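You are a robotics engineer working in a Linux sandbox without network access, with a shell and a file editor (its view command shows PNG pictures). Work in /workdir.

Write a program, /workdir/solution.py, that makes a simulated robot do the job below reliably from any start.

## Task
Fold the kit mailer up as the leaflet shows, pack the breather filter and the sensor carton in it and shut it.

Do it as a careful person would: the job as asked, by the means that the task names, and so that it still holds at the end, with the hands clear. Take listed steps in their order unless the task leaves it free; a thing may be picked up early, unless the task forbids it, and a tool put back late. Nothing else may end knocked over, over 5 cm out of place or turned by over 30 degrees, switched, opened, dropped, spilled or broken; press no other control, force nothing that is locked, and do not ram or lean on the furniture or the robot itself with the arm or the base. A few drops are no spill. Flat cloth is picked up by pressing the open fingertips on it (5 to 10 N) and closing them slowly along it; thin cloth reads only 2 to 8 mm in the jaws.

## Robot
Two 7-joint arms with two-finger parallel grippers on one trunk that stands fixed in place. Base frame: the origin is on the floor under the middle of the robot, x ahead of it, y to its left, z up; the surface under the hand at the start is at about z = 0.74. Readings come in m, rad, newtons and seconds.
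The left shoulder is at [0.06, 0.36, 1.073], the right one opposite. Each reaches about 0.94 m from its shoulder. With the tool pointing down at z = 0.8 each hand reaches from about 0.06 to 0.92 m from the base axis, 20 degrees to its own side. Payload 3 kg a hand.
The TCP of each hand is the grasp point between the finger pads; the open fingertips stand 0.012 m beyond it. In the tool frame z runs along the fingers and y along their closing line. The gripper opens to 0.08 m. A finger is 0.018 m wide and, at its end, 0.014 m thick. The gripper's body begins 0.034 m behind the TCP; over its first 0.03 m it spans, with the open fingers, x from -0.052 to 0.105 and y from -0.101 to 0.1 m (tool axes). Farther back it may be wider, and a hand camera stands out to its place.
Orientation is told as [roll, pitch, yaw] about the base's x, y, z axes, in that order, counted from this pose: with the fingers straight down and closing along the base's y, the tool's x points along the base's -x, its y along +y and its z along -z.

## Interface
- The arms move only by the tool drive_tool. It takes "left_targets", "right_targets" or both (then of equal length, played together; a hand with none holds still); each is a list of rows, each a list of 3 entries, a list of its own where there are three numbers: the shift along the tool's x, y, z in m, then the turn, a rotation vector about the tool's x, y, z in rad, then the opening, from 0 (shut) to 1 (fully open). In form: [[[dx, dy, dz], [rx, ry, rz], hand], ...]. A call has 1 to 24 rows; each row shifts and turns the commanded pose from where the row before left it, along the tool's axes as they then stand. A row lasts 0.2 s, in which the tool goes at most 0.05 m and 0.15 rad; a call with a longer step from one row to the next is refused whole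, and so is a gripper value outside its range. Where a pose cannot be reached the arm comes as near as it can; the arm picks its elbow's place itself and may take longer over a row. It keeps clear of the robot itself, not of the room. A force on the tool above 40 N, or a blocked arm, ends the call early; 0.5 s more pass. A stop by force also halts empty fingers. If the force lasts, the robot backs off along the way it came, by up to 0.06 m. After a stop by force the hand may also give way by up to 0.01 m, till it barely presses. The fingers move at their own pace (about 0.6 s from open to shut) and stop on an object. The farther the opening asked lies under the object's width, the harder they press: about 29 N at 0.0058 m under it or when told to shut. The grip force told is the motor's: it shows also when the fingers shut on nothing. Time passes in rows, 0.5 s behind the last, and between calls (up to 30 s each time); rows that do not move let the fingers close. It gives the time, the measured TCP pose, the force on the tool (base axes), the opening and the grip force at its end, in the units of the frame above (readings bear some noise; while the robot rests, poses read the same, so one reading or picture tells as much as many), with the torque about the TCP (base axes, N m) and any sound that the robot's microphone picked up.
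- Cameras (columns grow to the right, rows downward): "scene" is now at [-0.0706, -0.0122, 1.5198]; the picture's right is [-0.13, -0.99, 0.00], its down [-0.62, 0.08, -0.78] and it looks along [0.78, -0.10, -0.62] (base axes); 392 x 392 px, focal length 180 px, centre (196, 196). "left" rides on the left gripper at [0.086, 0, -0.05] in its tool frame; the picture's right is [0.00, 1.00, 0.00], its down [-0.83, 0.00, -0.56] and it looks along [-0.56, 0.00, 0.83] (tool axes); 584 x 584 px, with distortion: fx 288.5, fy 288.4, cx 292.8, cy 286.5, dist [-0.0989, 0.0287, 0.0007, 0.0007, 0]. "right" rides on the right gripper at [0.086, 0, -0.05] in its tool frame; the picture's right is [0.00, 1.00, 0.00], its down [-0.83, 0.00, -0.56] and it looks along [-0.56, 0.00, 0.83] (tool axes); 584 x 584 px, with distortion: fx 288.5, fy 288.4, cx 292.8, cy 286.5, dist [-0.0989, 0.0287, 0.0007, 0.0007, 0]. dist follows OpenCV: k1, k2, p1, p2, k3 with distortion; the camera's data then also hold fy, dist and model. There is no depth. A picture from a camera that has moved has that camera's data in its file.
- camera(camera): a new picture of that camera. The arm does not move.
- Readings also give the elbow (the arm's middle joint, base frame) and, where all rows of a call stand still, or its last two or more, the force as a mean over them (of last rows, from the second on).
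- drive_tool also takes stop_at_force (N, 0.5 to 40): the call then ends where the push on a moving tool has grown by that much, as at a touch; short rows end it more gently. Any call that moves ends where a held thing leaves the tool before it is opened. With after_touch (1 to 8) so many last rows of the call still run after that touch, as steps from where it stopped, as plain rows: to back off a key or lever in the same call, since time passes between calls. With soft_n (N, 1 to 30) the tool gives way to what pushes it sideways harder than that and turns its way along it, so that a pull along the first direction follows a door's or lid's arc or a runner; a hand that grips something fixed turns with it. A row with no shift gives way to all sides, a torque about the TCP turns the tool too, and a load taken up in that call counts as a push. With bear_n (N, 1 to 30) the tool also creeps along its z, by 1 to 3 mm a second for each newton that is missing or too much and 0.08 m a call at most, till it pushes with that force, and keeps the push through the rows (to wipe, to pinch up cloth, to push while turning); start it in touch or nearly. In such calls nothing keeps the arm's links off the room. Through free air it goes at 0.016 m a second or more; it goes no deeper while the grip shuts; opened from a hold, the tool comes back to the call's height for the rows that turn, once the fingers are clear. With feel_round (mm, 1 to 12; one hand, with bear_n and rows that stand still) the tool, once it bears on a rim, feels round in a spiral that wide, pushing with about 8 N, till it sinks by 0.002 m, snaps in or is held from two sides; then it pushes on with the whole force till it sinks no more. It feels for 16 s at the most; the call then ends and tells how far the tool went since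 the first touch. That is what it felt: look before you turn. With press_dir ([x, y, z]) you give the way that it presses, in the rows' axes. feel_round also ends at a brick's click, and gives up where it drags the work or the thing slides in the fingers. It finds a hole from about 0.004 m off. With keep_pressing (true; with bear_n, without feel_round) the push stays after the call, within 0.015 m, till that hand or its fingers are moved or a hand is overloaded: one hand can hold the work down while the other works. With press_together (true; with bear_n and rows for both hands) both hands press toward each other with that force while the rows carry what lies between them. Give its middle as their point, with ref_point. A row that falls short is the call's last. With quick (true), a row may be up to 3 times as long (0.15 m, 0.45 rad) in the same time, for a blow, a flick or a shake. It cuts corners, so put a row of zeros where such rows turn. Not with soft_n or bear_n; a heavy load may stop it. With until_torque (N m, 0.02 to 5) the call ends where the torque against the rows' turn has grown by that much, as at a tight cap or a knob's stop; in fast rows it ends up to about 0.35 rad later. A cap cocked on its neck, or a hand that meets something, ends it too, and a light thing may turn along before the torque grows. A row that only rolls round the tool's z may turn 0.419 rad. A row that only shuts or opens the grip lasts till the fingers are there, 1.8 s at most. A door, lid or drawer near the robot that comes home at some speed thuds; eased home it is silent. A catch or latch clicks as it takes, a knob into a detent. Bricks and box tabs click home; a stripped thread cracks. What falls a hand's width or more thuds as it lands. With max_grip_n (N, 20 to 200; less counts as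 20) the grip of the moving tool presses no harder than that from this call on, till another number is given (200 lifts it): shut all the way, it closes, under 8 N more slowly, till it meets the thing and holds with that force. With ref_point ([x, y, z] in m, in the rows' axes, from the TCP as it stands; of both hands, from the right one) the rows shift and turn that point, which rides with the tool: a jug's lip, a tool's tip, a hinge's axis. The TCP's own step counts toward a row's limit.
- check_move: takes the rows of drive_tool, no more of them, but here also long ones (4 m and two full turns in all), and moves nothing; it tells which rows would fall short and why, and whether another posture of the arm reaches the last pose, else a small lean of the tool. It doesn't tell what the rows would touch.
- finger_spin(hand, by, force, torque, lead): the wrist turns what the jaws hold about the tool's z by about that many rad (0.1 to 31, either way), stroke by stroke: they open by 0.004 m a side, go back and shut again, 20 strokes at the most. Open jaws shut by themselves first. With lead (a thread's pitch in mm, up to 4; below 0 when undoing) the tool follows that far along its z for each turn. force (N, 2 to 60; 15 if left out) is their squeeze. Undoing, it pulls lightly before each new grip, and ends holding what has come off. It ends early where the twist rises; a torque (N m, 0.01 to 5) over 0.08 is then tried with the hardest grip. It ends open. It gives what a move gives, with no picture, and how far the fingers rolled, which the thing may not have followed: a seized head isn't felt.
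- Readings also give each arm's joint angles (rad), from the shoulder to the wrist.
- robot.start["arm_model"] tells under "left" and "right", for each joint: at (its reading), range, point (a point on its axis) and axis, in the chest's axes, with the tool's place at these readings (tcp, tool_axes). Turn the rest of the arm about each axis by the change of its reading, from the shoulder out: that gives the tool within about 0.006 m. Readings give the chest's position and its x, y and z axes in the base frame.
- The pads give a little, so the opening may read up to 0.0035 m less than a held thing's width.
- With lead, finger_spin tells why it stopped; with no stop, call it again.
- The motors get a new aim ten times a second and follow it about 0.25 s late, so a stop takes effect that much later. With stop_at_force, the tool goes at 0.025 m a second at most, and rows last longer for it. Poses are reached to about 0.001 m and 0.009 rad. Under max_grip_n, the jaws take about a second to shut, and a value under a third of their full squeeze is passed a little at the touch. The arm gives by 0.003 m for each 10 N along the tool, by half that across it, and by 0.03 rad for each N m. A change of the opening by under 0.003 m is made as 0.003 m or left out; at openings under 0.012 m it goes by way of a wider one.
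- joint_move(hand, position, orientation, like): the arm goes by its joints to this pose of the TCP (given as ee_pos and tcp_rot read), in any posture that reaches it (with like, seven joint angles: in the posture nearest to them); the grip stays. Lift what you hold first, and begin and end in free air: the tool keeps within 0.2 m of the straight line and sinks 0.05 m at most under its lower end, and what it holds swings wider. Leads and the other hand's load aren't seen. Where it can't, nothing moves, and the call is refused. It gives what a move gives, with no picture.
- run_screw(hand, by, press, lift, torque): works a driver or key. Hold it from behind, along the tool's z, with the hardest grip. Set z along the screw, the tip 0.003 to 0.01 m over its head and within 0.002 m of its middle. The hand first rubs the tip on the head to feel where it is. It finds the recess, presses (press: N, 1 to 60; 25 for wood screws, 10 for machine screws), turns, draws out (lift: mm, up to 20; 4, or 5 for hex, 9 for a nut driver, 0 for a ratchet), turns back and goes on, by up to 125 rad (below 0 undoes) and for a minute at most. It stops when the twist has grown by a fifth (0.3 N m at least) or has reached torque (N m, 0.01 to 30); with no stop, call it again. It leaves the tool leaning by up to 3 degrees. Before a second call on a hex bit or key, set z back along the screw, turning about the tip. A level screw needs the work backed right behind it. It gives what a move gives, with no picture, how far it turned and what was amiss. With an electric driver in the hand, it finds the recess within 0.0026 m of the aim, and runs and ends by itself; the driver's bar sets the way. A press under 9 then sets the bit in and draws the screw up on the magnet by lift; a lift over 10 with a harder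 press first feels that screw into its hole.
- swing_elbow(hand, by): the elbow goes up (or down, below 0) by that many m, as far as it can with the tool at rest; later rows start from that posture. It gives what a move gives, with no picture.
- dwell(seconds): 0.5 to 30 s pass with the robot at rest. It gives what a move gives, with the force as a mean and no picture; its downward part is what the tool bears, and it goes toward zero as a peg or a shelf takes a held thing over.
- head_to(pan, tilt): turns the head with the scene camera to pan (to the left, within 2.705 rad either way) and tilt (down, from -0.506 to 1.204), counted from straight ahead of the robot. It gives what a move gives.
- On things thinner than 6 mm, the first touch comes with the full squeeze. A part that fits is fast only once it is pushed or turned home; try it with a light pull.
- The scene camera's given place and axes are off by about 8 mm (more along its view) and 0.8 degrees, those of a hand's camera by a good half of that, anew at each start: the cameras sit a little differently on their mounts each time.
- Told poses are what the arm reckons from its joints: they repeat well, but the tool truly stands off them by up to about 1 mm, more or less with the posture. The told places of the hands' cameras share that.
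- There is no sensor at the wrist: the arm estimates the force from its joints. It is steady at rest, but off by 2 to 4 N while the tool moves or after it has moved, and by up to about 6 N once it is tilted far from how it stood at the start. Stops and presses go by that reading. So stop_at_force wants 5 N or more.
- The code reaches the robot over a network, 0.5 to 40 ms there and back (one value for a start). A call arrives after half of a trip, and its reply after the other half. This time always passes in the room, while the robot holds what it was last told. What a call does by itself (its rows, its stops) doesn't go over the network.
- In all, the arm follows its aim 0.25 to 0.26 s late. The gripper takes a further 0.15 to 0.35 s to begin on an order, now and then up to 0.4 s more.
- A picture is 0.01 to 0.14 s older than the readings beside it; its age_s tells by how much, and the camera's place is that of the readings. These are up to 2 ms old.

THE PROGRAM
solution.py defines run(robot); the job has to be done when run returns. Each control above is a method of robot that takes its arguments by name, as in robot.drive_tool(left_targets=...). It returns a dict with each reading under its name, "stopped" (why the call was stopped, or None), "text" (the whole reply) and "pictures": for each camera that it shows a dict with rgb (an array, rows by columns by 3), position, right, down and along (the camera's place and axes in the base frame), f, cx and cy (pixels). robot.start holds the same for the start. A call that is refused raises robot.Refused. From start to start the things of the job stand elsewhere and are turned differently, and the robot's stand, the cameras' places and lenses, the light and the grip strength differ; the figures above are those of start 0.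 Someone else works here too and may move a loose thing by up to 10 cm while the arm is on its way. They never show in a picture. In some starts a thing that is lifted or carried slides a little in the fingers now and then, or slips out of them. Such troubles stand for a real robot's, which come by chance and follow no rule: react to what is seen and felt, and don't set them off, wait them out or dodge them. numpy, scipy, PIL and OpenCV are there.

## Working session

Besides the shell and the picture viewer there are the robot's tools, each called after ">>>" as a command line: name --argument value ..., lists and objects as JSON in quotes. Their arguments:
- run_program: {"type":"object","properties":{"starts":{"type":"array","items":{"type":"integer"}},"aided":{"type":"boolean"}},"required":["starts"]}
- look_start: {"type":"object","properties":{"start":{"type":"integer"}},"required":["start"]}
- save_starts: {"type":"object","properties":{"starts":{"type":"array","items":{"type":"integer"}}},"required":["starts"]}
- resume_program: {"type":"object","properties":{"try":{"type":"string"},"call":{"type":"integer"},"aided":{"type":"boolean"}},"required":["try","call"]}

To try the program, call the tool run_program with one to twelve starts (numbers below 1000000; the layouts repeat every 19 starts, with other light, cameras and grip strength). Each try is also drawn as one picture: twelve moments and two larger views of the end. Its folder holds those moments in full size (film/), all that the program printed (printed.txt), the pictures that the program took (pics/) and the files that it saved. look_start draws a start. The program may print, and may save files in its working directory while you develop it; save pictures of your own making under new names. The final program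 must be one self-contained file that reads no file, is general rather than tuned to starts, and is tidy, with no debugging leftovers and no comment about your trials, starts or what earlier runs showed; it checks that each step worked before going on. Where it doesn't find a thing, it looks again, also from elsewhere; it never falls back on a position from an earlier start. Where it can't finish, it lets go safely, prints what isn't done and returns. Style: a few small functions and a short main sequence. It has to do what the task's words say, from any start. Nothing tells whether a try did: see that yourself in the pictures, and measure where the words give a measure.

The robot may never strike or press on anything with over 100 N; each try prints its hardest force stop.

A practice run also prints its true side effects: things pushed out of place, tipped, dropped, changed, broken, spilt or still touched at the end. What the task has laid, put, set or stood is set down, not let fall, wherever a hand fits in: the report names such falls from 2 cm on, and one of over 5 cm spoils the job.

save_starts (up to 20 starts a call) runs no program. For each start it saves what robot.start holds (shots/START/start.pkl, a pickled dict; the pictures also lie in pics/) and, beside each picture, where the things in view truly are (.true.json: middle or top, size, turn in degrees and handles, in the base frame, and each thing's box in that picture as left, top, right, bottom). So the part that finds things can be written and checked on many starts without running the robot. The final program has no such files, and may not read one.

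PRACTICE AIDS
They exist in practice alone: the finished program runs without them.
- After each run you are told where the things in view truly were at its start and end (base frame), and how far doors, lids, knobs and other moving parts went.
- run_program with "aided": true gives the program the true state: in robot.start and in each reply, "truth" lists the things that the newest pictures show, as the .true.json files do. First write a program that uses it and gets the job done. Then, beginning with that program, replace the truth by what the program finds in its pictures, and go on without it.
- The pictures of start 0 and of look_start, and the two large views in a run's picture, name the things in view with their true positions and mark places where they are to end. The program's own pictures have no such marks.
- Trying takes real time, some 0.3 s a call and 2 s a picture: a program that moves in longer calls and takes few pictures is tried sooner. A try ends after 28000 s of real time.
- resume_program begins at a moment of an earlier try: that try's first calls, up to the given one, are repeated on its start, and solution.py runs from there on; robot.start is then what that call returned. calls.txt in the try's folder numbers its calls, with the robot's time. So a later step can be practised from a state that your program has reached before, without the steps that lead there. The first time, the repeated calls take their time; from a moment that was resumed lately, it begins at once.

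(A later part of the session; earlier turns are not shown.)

>>> resume_program --try "065_start0" --call 34 --aided true

```text
start 0: the program ran to its end; ended at 287 s after 134 calls; force stops 2, the hardest at 40 N; side effects: none; picture: runs/068_start0/film.png
truly, at the start (base frame, m): kit mailer middle [0.53, 0.05, 0.741], turned -93.0 degrees; breather filter middle [0.686, 0.25, 0.76], turned 163.0 degrees; kit mailer inside top [0.534, 0.05, 0.743], turned -93.0 degrees; sensor carton middle [0.662, -0.178, 0.754], turned 0.0 degrees; kit mailer right back ear middle [0.62, -0.089, 0.741], turned to 0.0 degrees (shut 90.0, open 0.0); kit mailer right inner wall middle [0.519, -0.159, 0.741], turned to 0.0 degrees (shut 90.0, open 0.0); kit mailer right wall top middle [0.521, -0.124, 0.741], turned to 0.0 degrees (shut 90.0, open 0.0); kit mailer right lid wing middle [0.72, -0.08, 0.741], turned to 0.0 degrees (shut 90.0, open 0.0); kit mailer right outer wall middle [0.523, -0.09, 0.741], turned to 0.0 degrees (shut 90.0, open 0.0); kit mailer left front ear middle [0.44, 0.19, 0.741], turned to -0.0 degrees (shut 90.0, open 0.0); kit mailer left outer wall middle [0.537, 0.19, 0.741], turned to 0.0 degrees (shut 90.0, open 0.0); kit mailer left wall top middle [0.538, 0.225, 0.741], turned to 0.0 degrees (shut 90.0, open 0.0); kit mailer left inner wall middle [0.54, 0.259, 0.741], turned to 0.0 degrees (shut 90.0, open 0.0); kit mailer back wall middle [0.628, 0.045, 0.741], turned to -0.0 degrees (shut 90.0, open 0.0); kit mailer right front ear middle [0.426, -0.08, 0.741], turned to -0.0 degrees (shut 90.0, open 0.0); kit mailer lid middle [0.724, 0.041, 0.741], turned to -0.0 degrees (shut 90.0, open 0.0)
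truly, at the end (base frame, m): kit mailer middle [0.53, 0.05, 0.741], turned -93.0 degrees; breather filter middle [0.587, 0.431, 0.76], turned 163.0 degrees; kit mailer inside top [0.534, 0.05, 0.743], turned -93.0 degrees; sensor carton middle [0.587, -0.43, 0.754], turned 0.0 degrees; kit mailer left inner wall middle [0.54, 0.259, 0.741], turned to 0.0 degrees (shut 90.0, open 0.0); kit mailer left wall top middle [0.538, 0.225, 0.741], turned to 0.0 degrees (shut 90.0, open 0.0); kit mailer left outer wall middle [0.537, 0.19, 0.741], turned to 0.0 degrees (shut 90.0, open 0.0); kit mailer left front ear middle [0.44, 0.19, 0.741], turned to -0.0 degrees (shut 90.0, open 0.0); kit mailer right inner wall middle [0.519, -0.159, 0.741], turned to 0.0 degrees (shut 90.0, open 0.0); kit mailer left back ear middle [0.633, 0.18, 0.741], turned to 0.0 degrees (shut 90.0, open 0.0); kit mailer right wall top middle [0.521, -0.124, 0.741], turned to 0.0 degrees (shut 90.0, open 0.0); kit mailer right outer wall middle [0.523, -0.09, 0.741], turned to 0.0 degrees (shut 90.0, open 0.0); kit mailer left lid wing middle [0.731, 0.161, 0.741], turned to 0.0 degrees (shut 90.0, open 0.0); kit mailer right back ear middle [0.62, -0.089, 0.741], turned to 0.0 degrees (shut 90.0, open 0.0); kit mailer right front ear middle [0.426, -0.08, 0.741], turned to -0.0 degrees (shut 90.0, open 0.0); kit mailer front wall middle [0.432, 0.055, 0.741], turned to 0.0 degrees (shut 90.0, open 0.0)
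truly, parts that move: kit mailer right back ear turns from 90 (shut) to 0 (open) degrees: 0 at the start, 0 to 0 on the way, 0 at the end; kit mailer right inner wall turns from 90 (shut) to 0 (open) degrees: 0 at the start, 0 to 0 on the way, 0 at the end; kit mailer right wall top turns from 90 (shut) to 0 (open) degrees: 0 at the start, 0 to 0 on the way, 0 at the end; kit mailer right lid wing turns from 90 (shut) to 0 (open) degrees: 0 at the start, 0 to 0 on the way, 0 at the end; kit mailer right outer wall turns from 90 (shut) to 0 (open) degrees: 0 at the start, 0 to 0 on the way, 0 at the end; kit mailer left front ear turns from 90 (shut) to 0 (open) degrees: -0 at the start, -0 to -0 on the way, -0 at the end; kit mailer left outer wall turns from 90 (shut) to 0 (open) degrees: 0 at the start, 0 to 0 on the way, 0 at the end; kit mailer left wall top turns from 90 (shut) to 0 (open) degrees: 0 at the start, 0 to 0 on the way, 0 at the end
```

```bash
cd /workdir; ./lg 1 200 | grep RESULT
```

```text
RESULT left flat 1.5 -N 2.7>0.5 -N 2.4>0.3 -N 2.4>0.4 -N 2.5>0.4 -N 3.7>0.4
RESULT left flat 0.7 -N 2.5>0.5 -N 2.5>0.3 -N 2.2>0.4 -N 2.4>0.4 -N 2.3>0.4
RESULT left flat 0.3 -N 2.2>0.4 -N 2.4>0.2 -N 2.2>0.5 -N 2.3>0.4 -N 2.3>0.4
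RESULT left tilt 1.5 -N 2.1>1.2 -N 2.1>1.2 -N 2.2>1.2 -N 2.1>1.3 -N 2.9>1.3
RESULT left tilt 0.7 -N 2.5>1.2 -N 2.1>1.2 -N 2.1>1.2 -N 1.9>1.2 -N 2.1>1.0
RESULT left tilt 0.3 -N 2.0>0.9 -N 2.3>1.1 -N 1.9>1.2 -N 2.2>1.1 -N 2.2>1.0
RESULT right flat 1.5 -N 2.7>0.3 -N 2.7>0.4 -N 2.9>0.4 -N 2.7>0.4 40N 3.0>0.5
RESULT right flat 0.7 40N 2.5>0.3 40N 2.9>0.2 40N 2.9>0.2 40N 2.7>0.5 40N 3.1>0.1
RESULT right flat 0.3 40N 2.9>0.4 40N 2.3>0.4 40N 2.7>0.3 40N 2.3>0.2 40N 3.3>0.3
RESULT right tilt 1.5 40N 3.4>1.1 40N 4.1>1.2 40N 4.1>1.2 40N 3.9>1.3 40N 4.0>1.2
RESULT right tilt 0.7 40N 3.4>1.3 40N 3.7>1.2 40N 3.4>1.1 40N 3.3>1.4 40N 3.4>1.3
RESULT right tilt 0.3 40N 3.4>1.2 40N 3.5>1.4 40N 3.3>1.3 40N 3.4>1.3 40N 3.1>1.1
```

```bash
cd /workdir && ls -la . src dev && wc -l src/*.py && cat mk2 lg
```

```text
.:
total 104
drwxr-xr-x  8 agent agent  4096 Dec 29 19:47 .
drwxr-xr-x 22 root  root   4096 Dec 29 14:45 ..
drwxr-xr-x  2 agent agent  4096 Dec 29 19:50 dev
-rwxr-xr-x  1 agent agent   156 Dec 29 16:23 lg
-rwxr-xr-x  1 agent agent   154 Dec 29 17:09 mk
-rwxr-xr-x  1 agent agent   802 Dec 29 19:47 mk2
drwxr-xr-x  2 agent agent  4096 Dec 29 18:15 pics
drwxr-xr-x 73 agent agent  4096 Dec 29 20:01 runs
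drwxr-xr-x 40 agent agent  4096 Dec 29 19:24 shots
-rw-r--r--  1 agent agent 60188 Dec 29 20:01 solution.py
drwxr-xr-x  2 agent agent  4096 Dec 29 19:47 src
drwxr-xr-x  3 agent agent  4096 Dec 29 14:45 start0

dev:
total 180
drwxr-xr-x 2 agent agent  4096 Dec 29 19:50 .
drwxr-xr-x 8 agent agent  4096 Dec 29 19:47 ..
-rw-r--r-- 1 agent agent 10011 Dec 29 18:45 base.py
-rw-r--r-- 1 agent agent   883 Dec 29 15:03 e1.py
-rw-r--r-- 1 agent agent  1234 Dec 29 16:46 e10.py
-rw-r--r-- 1 agent agent   815 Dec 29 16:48 e11.py
-rw-r--r-- 1 agent agent   705 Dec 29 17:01 e12.py
-rw-r--r-- 1 agent agent   365 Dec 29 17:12 e13.py
-rw-r--r-- 1 agent agent   373 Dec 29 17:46 e14.py
-rw-r--r-- 1 agent agent   523 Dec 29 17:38 e15.py
-rw-r--r-- 1 agent agent   500 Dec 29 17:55 e16.py
-rw-r--r-- 1 agent agent   170 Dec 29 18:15 e17.py
-rw-r--r-- 1 agent agent   162 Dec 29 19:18 e18.py
-rw-r--r-- 1 agent agent  1627 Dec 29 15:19 e2.py
-rw-r--r-- 1 agent agent  1252 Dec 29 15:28 e3.py
-rw-r--r-- 1 agent agent   541 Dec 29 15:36 e4.py
-rw-r--r-- 1 agent agent  1529 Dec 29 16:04 e5.py
-rw-r--r-- 1 agent agent   771 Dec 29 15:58 e6.py
-rw-r--r-- 1 agent agent   865 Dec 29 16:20 e7.py
-rw-r--r-- 1 agent agent   985 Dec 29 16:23 e8.py
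-rw-r--r-- 1 agent agent  1223 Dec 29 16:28 e9.py
-rw-r--r-- 1 agent agent  2205 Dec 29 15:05 geo.py
-rw-r--r-- 1 agent agent  7665 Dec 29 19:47 hook.py
-rw-r--r-- 1 agent agent  7362 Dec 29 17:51 model.py
-rw-r--r-- 1 agent agent   533 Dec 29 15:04 mont.py
-rw-r--r-- 1 agent agent   658 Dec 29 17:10 off.py
-rw-r--r-- 1 agent agent 16796 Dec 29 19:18 steps.py
-rw-r--r-- 1 agent agent 16796 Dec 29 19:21 steps_062.py
-rw-r--r-- 1 agent agent  5055 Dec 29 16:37 steps_old.py
-rw-r--r-- 1 agent agent   541 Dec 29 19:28 survey.py
-rw-r--r-- 1 agent agent  1880 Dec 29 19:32 tv.py
-rw-r--r-- 1 agent agent   857 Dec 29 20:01 x1.py

src:
total 72
drwxr-xr-x 2 agent agent  4096 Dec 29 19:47 .
drwxr-xr-x 8 agent agent  4096 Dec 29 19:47 ..
-rw-r--r-- 1 agent agent  5301 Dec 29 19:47 a_geometry.py
-rw-r--r-- 1 agent agent  5799 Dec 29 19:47 b_arms.py
-rw-r--r-- 1 agent agent  9407 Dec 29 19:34 c_eyes.py
-rw-r--r-- 1 agent agent  8394 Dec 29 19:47 d_job.py
-rw-r--r-- 1 agent agent 18092 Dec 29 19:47 e_folding.py
-rw-r--r-- 1 agent agent  2206 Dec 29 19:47 f_main.py
  136 src/a_geometry.py
  124 src/b_arms.py
  170 src/c_eyes.py
  187 src/d_job.py
  384 src/e_folding.py
   63 src/f_main.py
 1064 total
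#!/usr/bin/env python3
"""mk2 [final] [last=N] [retry] [from=RUN:step] [v=word,word]"""
import sys,glob,base64,pickle,ast
a=dict((x.split('=',1)+[True])[:2] for x in sys.argv[1:])
s=''.join(open(f).read() for f in sorted(glob.glob('/workdir/src/*.py')))
if 'final' not in a:
    state=None
    if 'from' in a:
        r,k=a['from'].split(':'); raw=open(glob.glob(f'/workdir/runs/{r}*/state{k}.pkl')[0],'rb').read(); state=base64.b64encode(raw).decode(); print('resume at call',pickle.loads(raw)['n'])
    s+=open('/workdir/dev/hook.py').read()+f"STATE={state!r}\nLAST={int(a.get('last',99))}\nRETRY={'retry' in a}\nVERBOSE=lambda step: any(w in step for w in {str(a.get('v','#')).split(',')!r})\n"
    if 'extra' in a: s+=open(a['extra']).read()
ast.parse(s); open('/workdir/solution.py','w').write(s)
#!/bin/bash
cd /workdir; for D in $(ls -d runs/* | tail -${1:-1}); do echo $D; cat $D/log.txt | cut -c1-${2:-220}; grep -A12 Traceback $D/printed.txt; done
```

```bash
cd /workdir && cat src/a_geometry.py src/b_arms.py
```

```text
"""Fold the kit mailer, pack the filter and the carton in it and shut it.

Lengths are in mm and angles in degrees.  The steps are written in the mailer's own frame: its origin is
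on the table under the middle of the floor panel, x leads toward the lid, y to the left and z up.
"""
import re

import cv2
import numpy as np
from scipy.optimize import least_squares
from scipy.spatial.transform import Rotation


class Failed(Exception):
    """A step did not work and could not be put right."""


# ---------------------------------------------------------------- geometry

def V(*numbers):
    return np.array(numbers, float)


def rot(axis, angle):
    return Rotation.from_euler(axis, angle, degrees=True).as_matrix()


def sin(angle):
    return np.sin(np.radians(angle))


def cos(angle):
    return np.cos(np.radians(angle))


def bearing(x, y):
    return np.degrees(np.arctan2(y, x))


def blend(at, stations, *rows):
    """Each row's value between its stations."""
    return [np.interp(at, stations, row) for row in rows]


TABLE = 740.0
UP = V(0, 0, 1)
HANDS = ('left', 'right')
SIDE = {'left': 1, 'right': -1}
OTHER = {'left': 'right', 'right': 'left'}
DOWN = np.diag([-1.0, 1.0, -1.0])                           # fingers down, closing along y
ACROSS = {h: rot('z', -90 * SIDE[h]) @ DOWN for h in HANDS}  # fingers down, closing along x, camera outward
TIP = 12                                                    # the fingertips' reach beyond the TCP
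FINGER = 14                                                 # a fingertip's thickness
CARD = 3
CREASE_X, EAR_Y, WALL_Y, WING_Y = 66.4, 105.0, 108.2, 97.0  # creases of the flat blank
LID_X, FLAP_X, END_X = 129.4, 259.0, 315.0


def blank_panels():
    """Each panel's parent, a point of its crease, the way it leads from there and its outline, lying flat."""
    def mirrored(*half):
        return list(half) + [(x, -y) for x, y in half[::-1]]

    panels = {
        'floor': (None, None, None, mirrored((-CREASE_X, WALL_Y), (CREASE_X, WALL_Y))),
        'front': ('floor', (-CREASE_X, 0), (-1, 0), mirrored((-CREASE_X, EAR_Y), (-LID_X, EAR_Y))),
        'back': ('floor', (CREASE_X, 0), (1, 0), mirrored((CREASE_X, EAR_Y), (LID_X, EAR_Y))),
        'lid': ('back', (LID_X, 0), (1, 0), mirrored((LID_X, WING_Y), (FLAP_X, WING_Y))),
        'flap': ('lid', (FLAP_X, 0), (1, 0), mirrored((FLAP_X, 92), (296, 92), (310, 86), (END_X, 72))),
    }
    ear = [(68, EAR_Y), (68, 166), (111, 166), (125, 140), (127, EAR_Y)]
    for hand, s in SIDE.items():
        for name, parent, outline in (
                ('front ear', 'front', [(-x, y) for x, y in ear]),
                ('back ear', 'back', ear),
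                ('outer', 'floor', [(-66, WALL_Y), (-66, 171.2), (66, 171.2), (66, WALL_Y)]),
                ('top', hand + ' outer', [(-66, 171.2), (-63, 178.2), (63, 178.2), (66, 171.2)]),
                ('inner', hand + ' top', [(-63, 178.2), (-60.5, 238), (60.5, 238), (63, 178.2)]),
                ('wing', 'lid', [(131, WING_Y), (137, 115), (157, 134), (185, 150), (233, 150), (251, WING_Y)])):
            panels[f'{hand} {name}'] = (parent, (0, s * outline[0][1]), (0, s), [(x, s * y) for x, y in outline])
    return panels


PANELS = blank_panels()


def folded(panel, points, angles):
    """Where points of a panel, given on the flat blank, are when the creases stand at these angles."""
    points = np.array(points, float)
    while panel != 'floor':
        parent, crease, way, _ = PANELS[panel]
        if angles.get(panel):
            centre = V(*crease, CARD / 2)
            turn = Rotation.from_rotvec(V(way[1], -way[0], 0) * np.radians(angles[panel]))
            points = (points - centre) @ turn.as_matrix().T + centre
        panel = parent
    return points


def to_base(place, points):
    """From the frame of a mailer at place (x, y, turn) to the robot's base frame."""
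    return np.asarray(points, float) @ rot('z', place[2]).T + V(place[0], place[1], TABLE)


def from_base(place, points):
    return (np.asarray(points, float) - V(place[0], place[1], TABLE)) @ rot('z', place[2])


def pose(point, axes, opening=None, at=(0, 0, TIP)):
    """The hand's pose with its own point `at` on `point`; with no opening given the fingers stay."""
    return V(*point) - axes @ V(*at), axes, opening


def shifted(old, by):
    return old[0] + V(*by), old[1], old[2]


def raised_to(height, old):
    """The pose lifted, if need be, till fingers, body and camera are that high above the table."""
    point, axes, opening = old
    parts = (((0, 0, 3), (9, opening / 2 + FINGER, 9)), ((0, 0, -20), (10, opening / 2 + 26, 14)),
             ((0, 0, -73), (22, 102, 39)), ((90, 0, -68), (17, 13, 17)))
    lowest = point[2] + min(axes[2] @ centre - np.abs(axes[2]) @ size for centre, size in parts)
    return shifted(old, UP * max(0, height - lowest))


def leading_edge(axes, way, opening=0):
    """The edge of the fingertips that leads when the hand goes that way."""
    x, y, _ = axes.T @ way
    return V(9 * np.sign(x), 0, TIP) if abs(x) > abs(y) else V(0, (FINGER + opening / 2) * np.sign(y), TIP)


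def arc(crease, way, radius, angle):
    """A point of a panel that has swung up from the table by that angle."""
    return V(*crease, CARD / 2) + radius * (V(*way, 0) * cos(angle) + UP * sin(angle))


# ---------------------------------------------------------------- arms

ELBOW_OUT = [-1.74, 0.85, 1.73, 2.41, -0.95, 1.15, -0.98]  # a posture that keeps the forearm off the lid


class Arms:
    """Moves the hands through poses given in the mailer's frame."""

    def __init__(self, robot):
        self.robot = robot
        self.reading = dict(robot.start)
        self.place = V(0, 0, 0)
        self.clicks = 0
        self.aim = {h: (*self.measured(h), min(self.width(h), 80)) for h in HANDS}

    def call(self, control, **arguments):
        reply = getattr(self.robot, control)(**arguments)
        self.reading.update(reply)
        self.clicks += sum(line.count('click') for line in reply['text'].splitlines() if line.startswith('heard'))
        return reply

    def measured(self, hand):
        axes = Rotation.from_euler('xyz', self.reading[hand + '_tcp_rot']).as_matrix() @ DOWN
        return V(*self.reading[hand + '_ee_pos']) * 1e3, axes

    def width(self, hand):
        return self.reading[hand + '_gripper_width'] * 1e3

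    def force(self, hand):
        return V(*self.reading[hand + '_wrist_force']) @ rot('z', self.place[2])

    def pose(self, hand):
        point, axes, opening = self.aim[hand]
        return from_base(self.place, point), rot('z', -self.place[2]) @ axes, opening

    def height(self, hand):
        """How high the fingertips really are above the table."""
        point, axes = self.measured(hand)
        return point[2] + TIP * axes[2, 2] - TABLE

    def settle(self, hand):
        """Count on from where the hand really is."""
        self.aim[hand] = (*self.measured(hand), self.aim[hand][2])

    def plan(self, paths, step, turn):
        """Rows for each hand, and for each row the number of the pose that it leads to."""
        rows, leads_to = {h: [] for h in paths}, []
        for number, poses in enumerate(zip(*paths.values())):
            legs = {}
            for hand, (point, axes, opening) in zip(paths, poses):
                start, start_axes, held = self.aim[hand]
                self.aim[hand] = (point, axes, held if opening is None else opening)
                legs[hand] = (start_axes, point - start, Rotation.from_matrix(start_axes.T @ axes).as_rotvec())
            count = max(1, *(int(np.ceil(max(np.linalg.norm(shift) / step, np.degrees(np.linalg.norm(spin)) / turn) - 1e-6))
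                             for _, shift, spin in legs.values()))
            for hand, (axes, shift, spin) in legs.items():
                for k in range(count):
                    now = axes @ Rotation.from_rotvec(spin * k / count).as_matrix()
                    rows[hand].append([(shift @ now / count / 1e3).tolist(), (spin / count).tolist(), self.aim[hand][2] / 80])
            leads_to += [number] * count
        return rows, leads_to

    def drive(self, paths, step, turn, **options):
        """Returns None, or the number of the pose on the way to which the robot stopped."""
        rows, leads_to = self.plan(paths, step, turn)
        for first in range(0, len(leads_to), 24):
            reply = self.call('drive_tool', **{h + '_targets': rows[h][first:first + 24] for h in paths}, **options)
            if reply['stopped']:
                row = re.search(r'in row (\d+)', reply['text'])
                return leads_to[min(first + (int(row[1]) - 1 if row else 0), len(leads_to) - 1)]
        return None

    def in_base(self, path):
        return [(to_base(self.place, point), rot('z', self.place[2]) @ axes, opening)
                for point, axes, opening in (path if isinstance(path, list) else [path])]

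    def move_both(self, paths, step=40, turn=7.5):
        """Lead the hands through their poses, at most `step` mm and `turn` degrees a row; go on after a stop."""
        paths = {hand: self.in_base(path) for hand, path in paths.items()}
        for _ in range(3):
            count = len(next(iter(paths.values())))
            stopped_at = self.drive(paths, step, turn)
            if stopped_at is None:
                if all(np.linalg.norm(self.measured(h)[0] - self.aim[h][0]) < 18 for h in paths):
                    return
                break
            paths = {h: paths[h][stopped_at:] if h in paths else [self.aim[h]] * (count - stopped_at) for h in HANDS}
            for hand in HANDS:
                self.settle(hand)
        raise Failed('a hand did not get to its place')

    def move(self, hand, path, step=40, turn=7.5):
        self.move_both({hand: path}, step, turn)

    def attempt(self, hand, path, step=40, **options):
        """Like move, but a stop (a touch, or a thing that slips out) ends it; tells whether it went through."""
        if self.drive({hand: self.in_base(path)}, step, 7.5, **options) is None:
            return True
        self.settle(hand)
        return False

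    def nudge(self, hand, by, step=15):
        self.move(hand, shifted(self.pose(hand), by), step)

    def grip(self, hand, opening, **options):
        self.attempt(hand, (*self.pose(hand)[:2], opening), **options)

    def pinch(self, hand, layers=1):
        """Shut the jaws and make sure that so many layers of card lie between them."""
        self.grip(hand, 0)
        if abs(self.width(hand) - layers * CARD) > 1.8:
            raise Failed('the jaws missed the card')

    def wait(self, seconds):
        self.call('dwell', seconds=seconds)

    def home(self, hand):
        """Out to the side, with the elbow swung outward."""
        point = V(520, 400 * SIDE[hand], TABLE + 260)
        self.drive({hand: [(point, ACROSS[hand], None)]}, 45, 8)
        self.call('joint_move', hand=hand, position=(point / 1e3).tolist(), like=ELBOW_OUT,
                  orientation=Rotation.from_matrix(ACROSS[hand] @ DOWN.T).as_euler('xyz').tolist())
        self.settle(hand)
```

```bash
cd /workdir && cat src/c_eyes.py
```

```text
# ---------------------------------------------------------------- pictures

class View:
    """A picture, its camera, and its pixels sorted by colour."""

    def __init__(self, camera, picture):
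        self.camera = camera
        self.position = V(*picture['position']) * 1e3
        self.axes = np.array([picture['right'], picture['down'], picture['along']]).T
        self.focal = V(picture['f'], picture.get('fy', picture['f']))
        self.centre = V(picture['cx'], picture['cy']) - 0.5
        self.distortion = picture.get('dist', np.zeros(5))
        red, green, blue = np.log(cv2.GaussianBlur(picture['rgb'].astype('f4'), (0, 0), 0.7) + 6).transpose(2, 0, 1)
        self.warmth = red - green
        self.blueness = blue - green - np.median((blue - green)[self.warmth <= np.percentile(self.warmth, 15)])
        self.card = (self.warmth - self.blueness > 0.15) & (self.warmth > -0.05)
        self.table = (self.warmth < -0.08) & (self.blueness < 0.16)
        self.blue = (self.blueness > 0.18) & (self.blueness - self.warmth > 0.4)

    def project(self, points, mount):
        """Pixels of points in the base frame; mount says how the camera sits off its told place and axes."""
        local = ((points - self.position) @ self.axes - mount[:3]) @ Rotation.from_rotvec(np.radians(mount[3:])).as_matrix()
        x, y = np.moveaxis(np.clip(local[..., :2] / np.maximum(local[..., 2:], 1), -3, 3), -1, 0)
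        k1, k2, p1, p2, _ = self.distortion
        r = x * x + y * y
        bulge = 1 + k1 * r + k2 * r * r
        return np.stack([x * bulge + 2 * p1 * x * y + p2 * (r + 2 * x * x),
                         y * bulge + 2 * p2 * x * y + p1 * (r + 2 * y * y)], -1) * self.focal + self.centre


def sample(image, pixels):
    pixels = pixels.astype('f4')
    return cv2.remap(image.astype('f4'), pixels[..., 0], pixels[..., 1], cv2.INTER_LINEAR)


def rim(outline):
    """Points along a panel's outline on both its faces, and the outline's direction at each."""
    points, ways = [], []
    for a, b in zip(np.array(outline, float), np.roll(outline, -1, 0)):
        length = np.linalg.norm(b - a)
        count = max(1, round(length / 7))
        points += [a + (b - a) * (k + 0.5) / count for k in range(count)]
        ways += [V(*(b - a) / length, 0)] * count
    return np.array([[(x, y, z) for x, y in points] for z in (0, CARD)]), np.array(ways)


RIMS = {name: rim(panel[3]) for name, panel in PANELS.items()}
CORNERS = {name: np.array([(x, y, z) for x, y in panel[3] for z in (0, CARD)]) for name, panel in PANELS.items()}
PLACE = ('x', 'y', 'turn')
ITEMS = {'carton': (28, (45, 28)), 'filter': (40, (48, 40))}  # height; width as it stands, and fallen over


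class Mailer(dict):
    """What is known of the mailer: its place, the angles of its creases, and how the cameras sit."""

    def place(self):
        return V(*(self[key] for key in PLACE))

    def mount(self, camera):
        return V(*(self.get((camera, k), 0) for k in range(6)))

    def pixels(self, view, panel, points):
        return view.project(to_base(self.place(), folded(panel, points, self)), self.mount(view.camera))

    def silhouette(self, view):
        mask = np.zeros(view.card.shape, np.uint8)
        for panel in PANELS:
            pixels = self.pixels(view, panel, np.vstack([CORNERS[panel], *RIMS[panel][0]]))
            cv2.fillConvexPoly(mask, cv2.convexHull((pixels * 16).round().astype('i4')), 1, shift=4)
        return mask

    def edges(self, view, reach):
        """The outline's points that stand against the table, each with the pixel where the card ends."""
        mask, found = self.silhouette(view), []
        offsets = np.arange(-reach - 3, reach + 3.1, 0.5)
        for panel, (faces, ways) in RIMS.items():
            pixels = self.pixels(view, panel, faces)
            normals = (self.pixels(view, panel, faces[0] + ways) - pixels[0]) @ [[0, 1], [-1, 0]]
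            normals /= np.linalg.norm(normals, axis=1, keepdims=True) + 1e-9
            normals *= np.sign(((pixels.mean(0) - pixels.mean((0, 1))) * normals).sum(1))[:, None]
            outer = (pixels * normals).sum(2).argmax(0), np.arange(len(ways))
            lines = pixels[outer][:, None] + offsets[:, None] * normals[:, None]
            drop = -np.diff(sample(view.warmth, lines))
            ends = (sample(view.card, lines)[:, :-11] > 0.5) & (sample(view.table, lines)[:, 11:] > 0.5)
            score = drop[:, 5:-5] * ends
            best = score.argmax(1) + 5
            free = (sample(mask, lines)[:, offsets >= 2] < 0.5).all(1)
            for k in np.flatnonzero(free & (score.max(1) > 0.015)):
                near = slice(best[k] - 3, best[k] + 4)
                offset = np.average(offsets[near] + 0.25, weights=np.maximum(drop[k, near], 0))
                found.append((panel, faces[outer][k], normals[k], pixels[outer][k] + offset * normals[k]))
        groups = {panel: [edge[1:] for edge in found if edge[0] == panel] for panel in PANELS}
        return [(view, panel, *map(np.array, zip(*group))) for panel, group in groups.items() if group]

    def fit(self, views, spreads, reaches=(14, 7, 4, 3)):
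        """Refine the figures named in spreads on the outline; returns how many of its points then agree."""
        keys, prior = list(spreads), V(*(self.get(key, 0) for key in spreads))

        def misfit(values):
            self.update(zip(keys, values))
            gaps = [((self.pixels(view, panel, points) - seen) * normals).sum(1) + self.get((view.camera, 'blur'), 0)
                    for view, panel, points, normals, seen in edges]
            return np.concatenate(gaps + [(values - prior) / V(*spreads.values())])

        values = prior
        for reach in reaches:
            edges = [edge for view in views for edge in self.edges(view, reach if view.camera != 'scene' else max(2, reach // 3))]
            values = least_squares(misfit, values + 1e-3, loss='cauchy', f_scale=reach / 5, x_scale=V(*spreads.values()), max_nfev=12).x
            gaps = misfit(values)[:-len(keys)]
        return int((np.abs(gaps) < 1).sum())

    def overlap(self, views):
        """How much card, less table, the silhouette covers."""
        return sum(int(view.card[mask].sum()) - int(view.table[mask].sum())
                   for view in views for mask in [self.silhouette(view) > 0])

    def scan(self, views, key, span):
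        """Change one figure, by up to span either way, if that plainly suits the pictures better."""
        now = self.get(key, 0)
        self[key] = now + max(np.linspace(-span, span, 13),
                              key=lambda by: Mailer({**self, key: now + by}).overlap(views) - 60 * abs(by / span) ** 0.5)

    def from_above(self, view, colour, height, grid):
        """A colour class of the picture, laid on the plane at that height; grid holds x and y in the base frame."""
        return sample(colour, view.project(np.dstack([*grid, np.full(grid[0].shape, TABLE + height)]), self.mount(view.camera)))


def find_blank(mailer, view):
    """Lay the flat blank's shape, turned all ways, over the card that the scene camera sees."""
    cell = 4
    grid = np.mgrid[-150:1250:cell, -750:750:cell]
    card = mailer.from_above(view, view.card, CARD, grid)
    best = (-np.inf,)
    for turn in range(-120, 240, 3):
        shape = np.zeros((171, 171), np.uint8)
        for panel in PANELS:
            outline = (CORNERS[panel] @ rot('z', turn).T)[::2, 1::-1] / cell + 85
            cv2.fillPoly(shape, [(outline * 16).astype('i4')], 1, shift=4)
        margin = cv2.dilate(shape, np.ones((11, 11))) - shape
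        _, score, _, (column, row) = cv2.minMaxLoc(cv2.matchTemplate(card, (shape - 1.0 * margin).astype('f4'), cv2.TM_CCORR))
        best = max(best, (score / shape.sum(), *grid[:, row + 85, column + 85], turn))
    mailer.update(zip(PLACE, best[1:]))
    return best[0] > 0.6


def near_edge(mailer, views):
    """The x of the table's near edge: where, coming from the robot, the green begins."""
    grid = np.mgrid[100:520:1, -400:400:10]
    green = sum(mailer.from_above(view, view.table, 0, grid).mean(1) for view in views)
    return 100 + 20 + np.correlate(green, np.repeat([-1, 1], 20)).argmax()


def find_items(mailer, view):
    """The blue things in a hand camera's picture, by name: x, y, the turn of the long side, and the width."""
    grid = np.mgrid[150:1050:1.5, -750:750:1.5]
    found = {}
    for name, (height, widths) in ITEMS.items():
        blue = cv2.morphologyEx((mailer.from_above(view, view.blue, height, grid) > 0.5).astype('u1'), cv2.MORPH_OPEN, np.ones((2, 2)))
        blueness = mailer.from_above(view, view.blueness, height, grid)
        count, blobs = cv2.connectedComponents(cv2.dilate(blue, np.ones((27, 27))))
        for cells in sorted(((blobs == k) & (blue > 0) for k in range(1, count)), key=np.sum):
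            (x, y), (a, b), turn = cv2.minAreaRect(grid[:, cells].T.astype('f4'))
            length, width, turn = (a, b, turn) if a > b else (b, a, turn + 90)
            if 22 < width < 75 and 40 < length < 115 and (np.percentile(blueness[cells], 90) > 0.45) == (name == 'filter'):
                upright_filter = name == 'filter' and cells.sum() * 1.5 ** 2 > 1400
                width = widths[0] if upright_filter else min(widths, key=lambda known: abs(known - width))
                found[name] = V(x, y, 0 if upright_filter else turn, width)
    return found
```

```bash
cd /workdir && cat src/d_job.py src/f_main.py
```

```text
# ---------------------------------------------------------------- looking

BASE = V(0, 0, 0)


class Job:
    """The arms and all that has been seen."""

    def __init__(self, robot):
        self.arms = Arms(robot)
        self.mailer = Mailer()
        self.items = {}
        self.edge = None
        self.holder = None

    def view(self, camera):
        return View(camera, self.arms.call('camera', camera=camera)['pictures'][camera])

    def views_from(self, poses):
        """Bring these hands to rest at their poses and take their pictures."""
        self.arms.move_both({hand: [there, there] for hand, there in poses.items()})
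        return [self.view(hand) for hand in poses]

    def look(self, *creases):
        """Measure the mailer's place and these creases with the free hands; later poses count from that place."""
        mailer, arms = self.mailer, self.arms
        hands = [hand for hand in HANDS if hand != self.holder]
        for x in (30, -40, 100):
            arms.place = V(*mailer.place()[:2], np.clip(mailer['turn'], -20, 20))
            views = self.views_from({h: pose((x, 190 * SIDE[h], 380), ACROSS[h], 80) for h in hands}) + [self.view('scene')]
            for span in (90, 30):
                for key in creases:
                    mailer.scan(views, key, span)
                for key in PLACE:
                    mailer.scan(views, key, span / 3 if key == 'turn' else span)
            if mailer.fit(views, {'x': 15, 'y': 15, 'turn': 5, **dict.fromkeys(creases, 8)}) > 60:
                arms.place = mailer.place()
                return views
        raise Failed('the mailer cannot be made out')

    def expect(self, least, **angles):
        """Look at creases that should now stand at these angles, and fail if one stands under `least`."""
        self.mailer.update(angles)
        self.look(*angles)
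        for crease in least:
            if self.mailer[crease] < least[crease]:
                raise Failed(f'the {crease} crease stands at {self.mailer[crease]:.0f} degrees')

    def look_at_item(self, name):
        """Find an item from straight above, searching the table if it is not where it was; returns the hand."""
        arms = self.arms
        arms.place = BASE
        spots = [(x, y) for y in (250, -250, 450, -450) for x in (650, 400)]
        if name in self.items:
            spots = [self.items[name][:2]] + sorted(spots, key=lambda spot: np.linalg.norm(spot - self.items[name][:2]))
        for _ in range(10):
            if not spots:
                break
            x, y = spots.pop(0)
            hand = 'left' if y > 0 else 'right'
            if abs(arms.pose(OTHER[hand])[0][1] - y) < 300:
                arms.home(OTHER[hand])
            point = within_reach(hand, V(x, y - 86 * SIDE[hand], 290))
            view, = self.views_from({hand: pose(point, ACROSS[hand], 80)})
            seen = find_items(self.mailer, view).get(name)
            if seen is not None:
                self.items[name] = seen
                if np.linalg.norm(seen[:2] - (x, y)) < 35:
                    return hand
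                spots.insert(0, seen[:2])
        raise Failed(f'the {name} cannot be found')


def from_shoulder(hand, point):
    return V(point[0] - 60, point[1] - 360 * SIDE[hand], 0)


def within_reach(hand, point):
    way = from_shoulder(hand, point)
    return point - way * max(0, 1 - 700 / np.linalg.norm(way))


def survey(job):
    """Find the blank, the table's edge and the items, and true up the cameras on the blank's outline."""
    arms, mailer = job.arms, job.mailer
    for pan, tilt in ((0, 0.85), (0.25, 0.7), (-0.25, 0.7), (0, 1.0)):
        for hand in HANDS:
            arms.home(hand)
        arms.call('head_to', pan=pan, tilt=tilt)
        scene = job.view('scene')
        mailer.clear()
        if not find_blank(mailer, scene):
            continue
        x, y, _ = to_base(mailer.place(), (60, 0, 0))
        views = job.views_from({h: pose((x - 80, y + 160 * SIDE[h], 350), DOWN) for h in HANDS})
        views += job.views_from({h: pose((x + 20, y + 230 * SIDE[h], 350), ACROSS[h]) for h in HANDS})
        spreads = {'x': 20, 'y': 20, 'turn': 5}
        mailer.fit(views + [scene], spreads, (24, 12))
        for camera in HANDS + ('scene',):
            spreads.update({(camera, k): 6 if k < 3 else 0.6 for k in range(6)})
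            spreads[camera, 'blur'] = 1
        mailer.fit(views + [scene], spreads)
        if all(Mailer(mailer).fit([view], {'x': 0.1}, (3,)) > 60 for view in views + [scene]):
            job.edge = near_edge(mailer, views[2:])
            for view in views:
                job.items.update(find_items(mailer, view))
            return
    raise Failed('the blank cannot be made out')


# ---------------------------------------------------------------- carrying the items

GRIP_HEIGHT = 17.5


def holds(arms, hand, width):
    return arms.reading[hand + '_gripper_force'] > 3 and abs(arms.width(hand) - width) < 5


def pick_up(job, name, hand):
    """Grip an item lightly by its sides; returns the hand's axes that will hold it square to the robot."""
    arms, s = job.arms, SIDE[hand]
    x, y, turn, width = job.items[name]
    level = rot('z', s * ((s * turn + 130) % 180 - 130))
    way = from_shoulder(hand, (x, y))
    lean = rot('y', -np.clip((np.linalg.norm(way) - 720) / 5, 0, 18) * np.sign(way @ level[:, 0]))
    axes = level @ lean @ DOWN
    view, = job.views_from({hand: pose((x, y, 95), axes, 80)})
    seen = find_items(job.mailer, view).get(name)
    if seen is None or np.linalg.norm(seen[:2] - (x, y)) > 20:
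        raise Failed(f'the {name} has been moved')
    on_floor = (np.abs(from_base(job.mailer.place(), (x, y, 0))[:2]) < (CREASE_X, WALL_Y)).all()
    if not arms.attempt(hand, pose((x, y, GRIP_HEIGHT + CARD * on_floor), axes, width + 26), 10, stop_at_force=10):
        raise Failed(f'the fingers met something at the {name}')
    arms.grip(hand, width - 3, max_grip_n=20)
    if not holds(arms, hand, width):
        raise Failed(f'the fingers missed the {name}')
    return lean @ DOWN


def set_down(job, name, hand, way, down):
    """Carry the held item along the way, lower it to its pose and let go of it."""
    arms, width = job.arms, job.items[name][3]
    arrived = arms.attempt(hand, way + [shifted(down, 9 * UP)], 25) and arms.attempt(hand, down, 1.5)
    job.items[name][:2] = arms.measured(hand)[0][:2]
    held = holds(arms, hand, width)
    if held and not arrived:
        arms.attempt(hand, shifted(arms.pose(hand), (GRIP_HEIGHT - arms.height(hand)) * UP), 5, stop_at_force=6)
    arms.grip(hand, width + 14, max_grip_n=200)
    arms.nudge(hand, (120 - arms.height(hand)) * UP, 30)
    if not (arrived and held):
        raise Failed(f'the {name} did not get to its place')


def stand_aside(job, name):
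    """Stand an item out of the way of the blank and the hands, carrying it low."""
    hand = job.look_at_item(name)
    axes = pick_up(job, name, hand)
    spot = V(590, 430 * SIDE[hand])
    if any(np.linalg.norm(seen[:2] - spot) < 130 for other, seen in job.items.items() if other != name):
        spot = V(460, 480 * SIDE[hand])
    down = pose((*spot, GRIP_HEIGHT), axes)
    set_down(job, name, hand, [shifted(job.arms.pose(hand), 14 * UP), shifted(down, 14 * UP)], down)
    job.arms.nudge(hand, 150 * UP, 40)


def pack(job, name):
    """Set an item on the mailer's floor, the filter to the left and the carton to the right."""
    arms, mailer = job.arms, job.mailer
    hand = job.look_at_item(name)
    axes = pick_up(job, name, hand)
    arms.place = mailer.place()
    start, y = arms.pose(hand), {'filter': 44, 'carton': -42}[name]
    way = [shifted(start, 75 * UP)]
    if abs(start[0][1]) > 290:
        beside = pose((-10, 290 * SIDE[hand], GRIP_HEIGHT + 14), axes)
        way = [shifted(start, 14 * UP), beside, pose((-10, 200 * SIDE[hand], 98), axes)]
    way += [pose((-10, y, 98), axes), pose((0, y, 88), axes)]
    set_down(job, name, hand, way, pose((0, y, GRIP_HEIGHT + CARD), axes))
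    arms.move(hand, pose((-40, 290 * SIDE[hand], 150), DOWN))
    for view in job.look('lid'):
        seen = find_items(mailer, view).get(name) if view.camera == hand else None
        if seen is not None and np.linalg.norm(from_base(mailer.place(), (*seen[:2], TABLE)) - (0, y, 0)) < 20:
            return
    raise Failed(f'the {name} is not seen in the mailer')


# ---------------------------------------------------------------- the job

STEPS = (
    ('find the blank', survey),
    ('stand the carton aside', stand_aside, 'carton'),
    ('stand the filter aside', stand_aside, 'filter'),
    ('lay the blank square', slide_blank),
    ('raise the front wall', raise_front),
    ('raise the back wall', raise_back),
    ('fold the left ears', fold_ears, 'left'),
    ('fold the right ears', fold_ears, 'right'),
    ('lock the right side wall', lock_side, 'right'),
    ('lock the left side wall', lock_side, 'left'),
    ('let go of the tray', put_down),
    ('pack the carton', pack, 'carton'),
    ('pack the filter', pack, 'filter'),
    ('fold the left wing', fold_wing, 'left'),
    ('fold the right wing', fold_wing, 'right'),
    ('fold the flap', crease_flap),
    ('shut the lid', shut_lid),
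)


def withdraw(job):
    """Let go of everything and take both hands out of the way."""
    arms = job.arms
    job.holder = None
    for hand in HANDS:
        arms.settle(hand)
        if arms.reading[hand + '_gripper_force'] > 3:
            arms.grip(hand, min(80, arms.width(hand) + 20), max_grip_n=200)
        if arms.height(hand) < 270:
            start = arms.pose(hand)
            back = shifted(start, -70 * start[1][:, 2])
            arms.attempt(hand, [back, shifted(back, (0, 30 * SIDE[hand], max(0, 280 - back[0][2])))], 25)
    for hand in HANDS:
        arms.home(hand)


def perform(job, name, step, *arguments):
    """Do a step, starting it afresh when it fails; tells whether it is done."""
    for attempt in range(4):
        try:
            if attempt and job.edge:
                job.look(*(crease for crease in PANELS if crease in job.mailer))
            step(job, *arguments)
            return True
        except (Failed, job.arms.robot.Refused) as trouble:
            print(f'{name}: {trouble}')
            withdraw(job)
    return False


def run(robot):
    job = Job(robot)
    for number, step in enumerate(STEPS):
        if not perform(job, *step):
            print('Not done:', ', '.join(name for name, *_ in STEPS[number:]))
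            return
    withdraw(job)
    print('The mailer is folded, packed and shut.')
```

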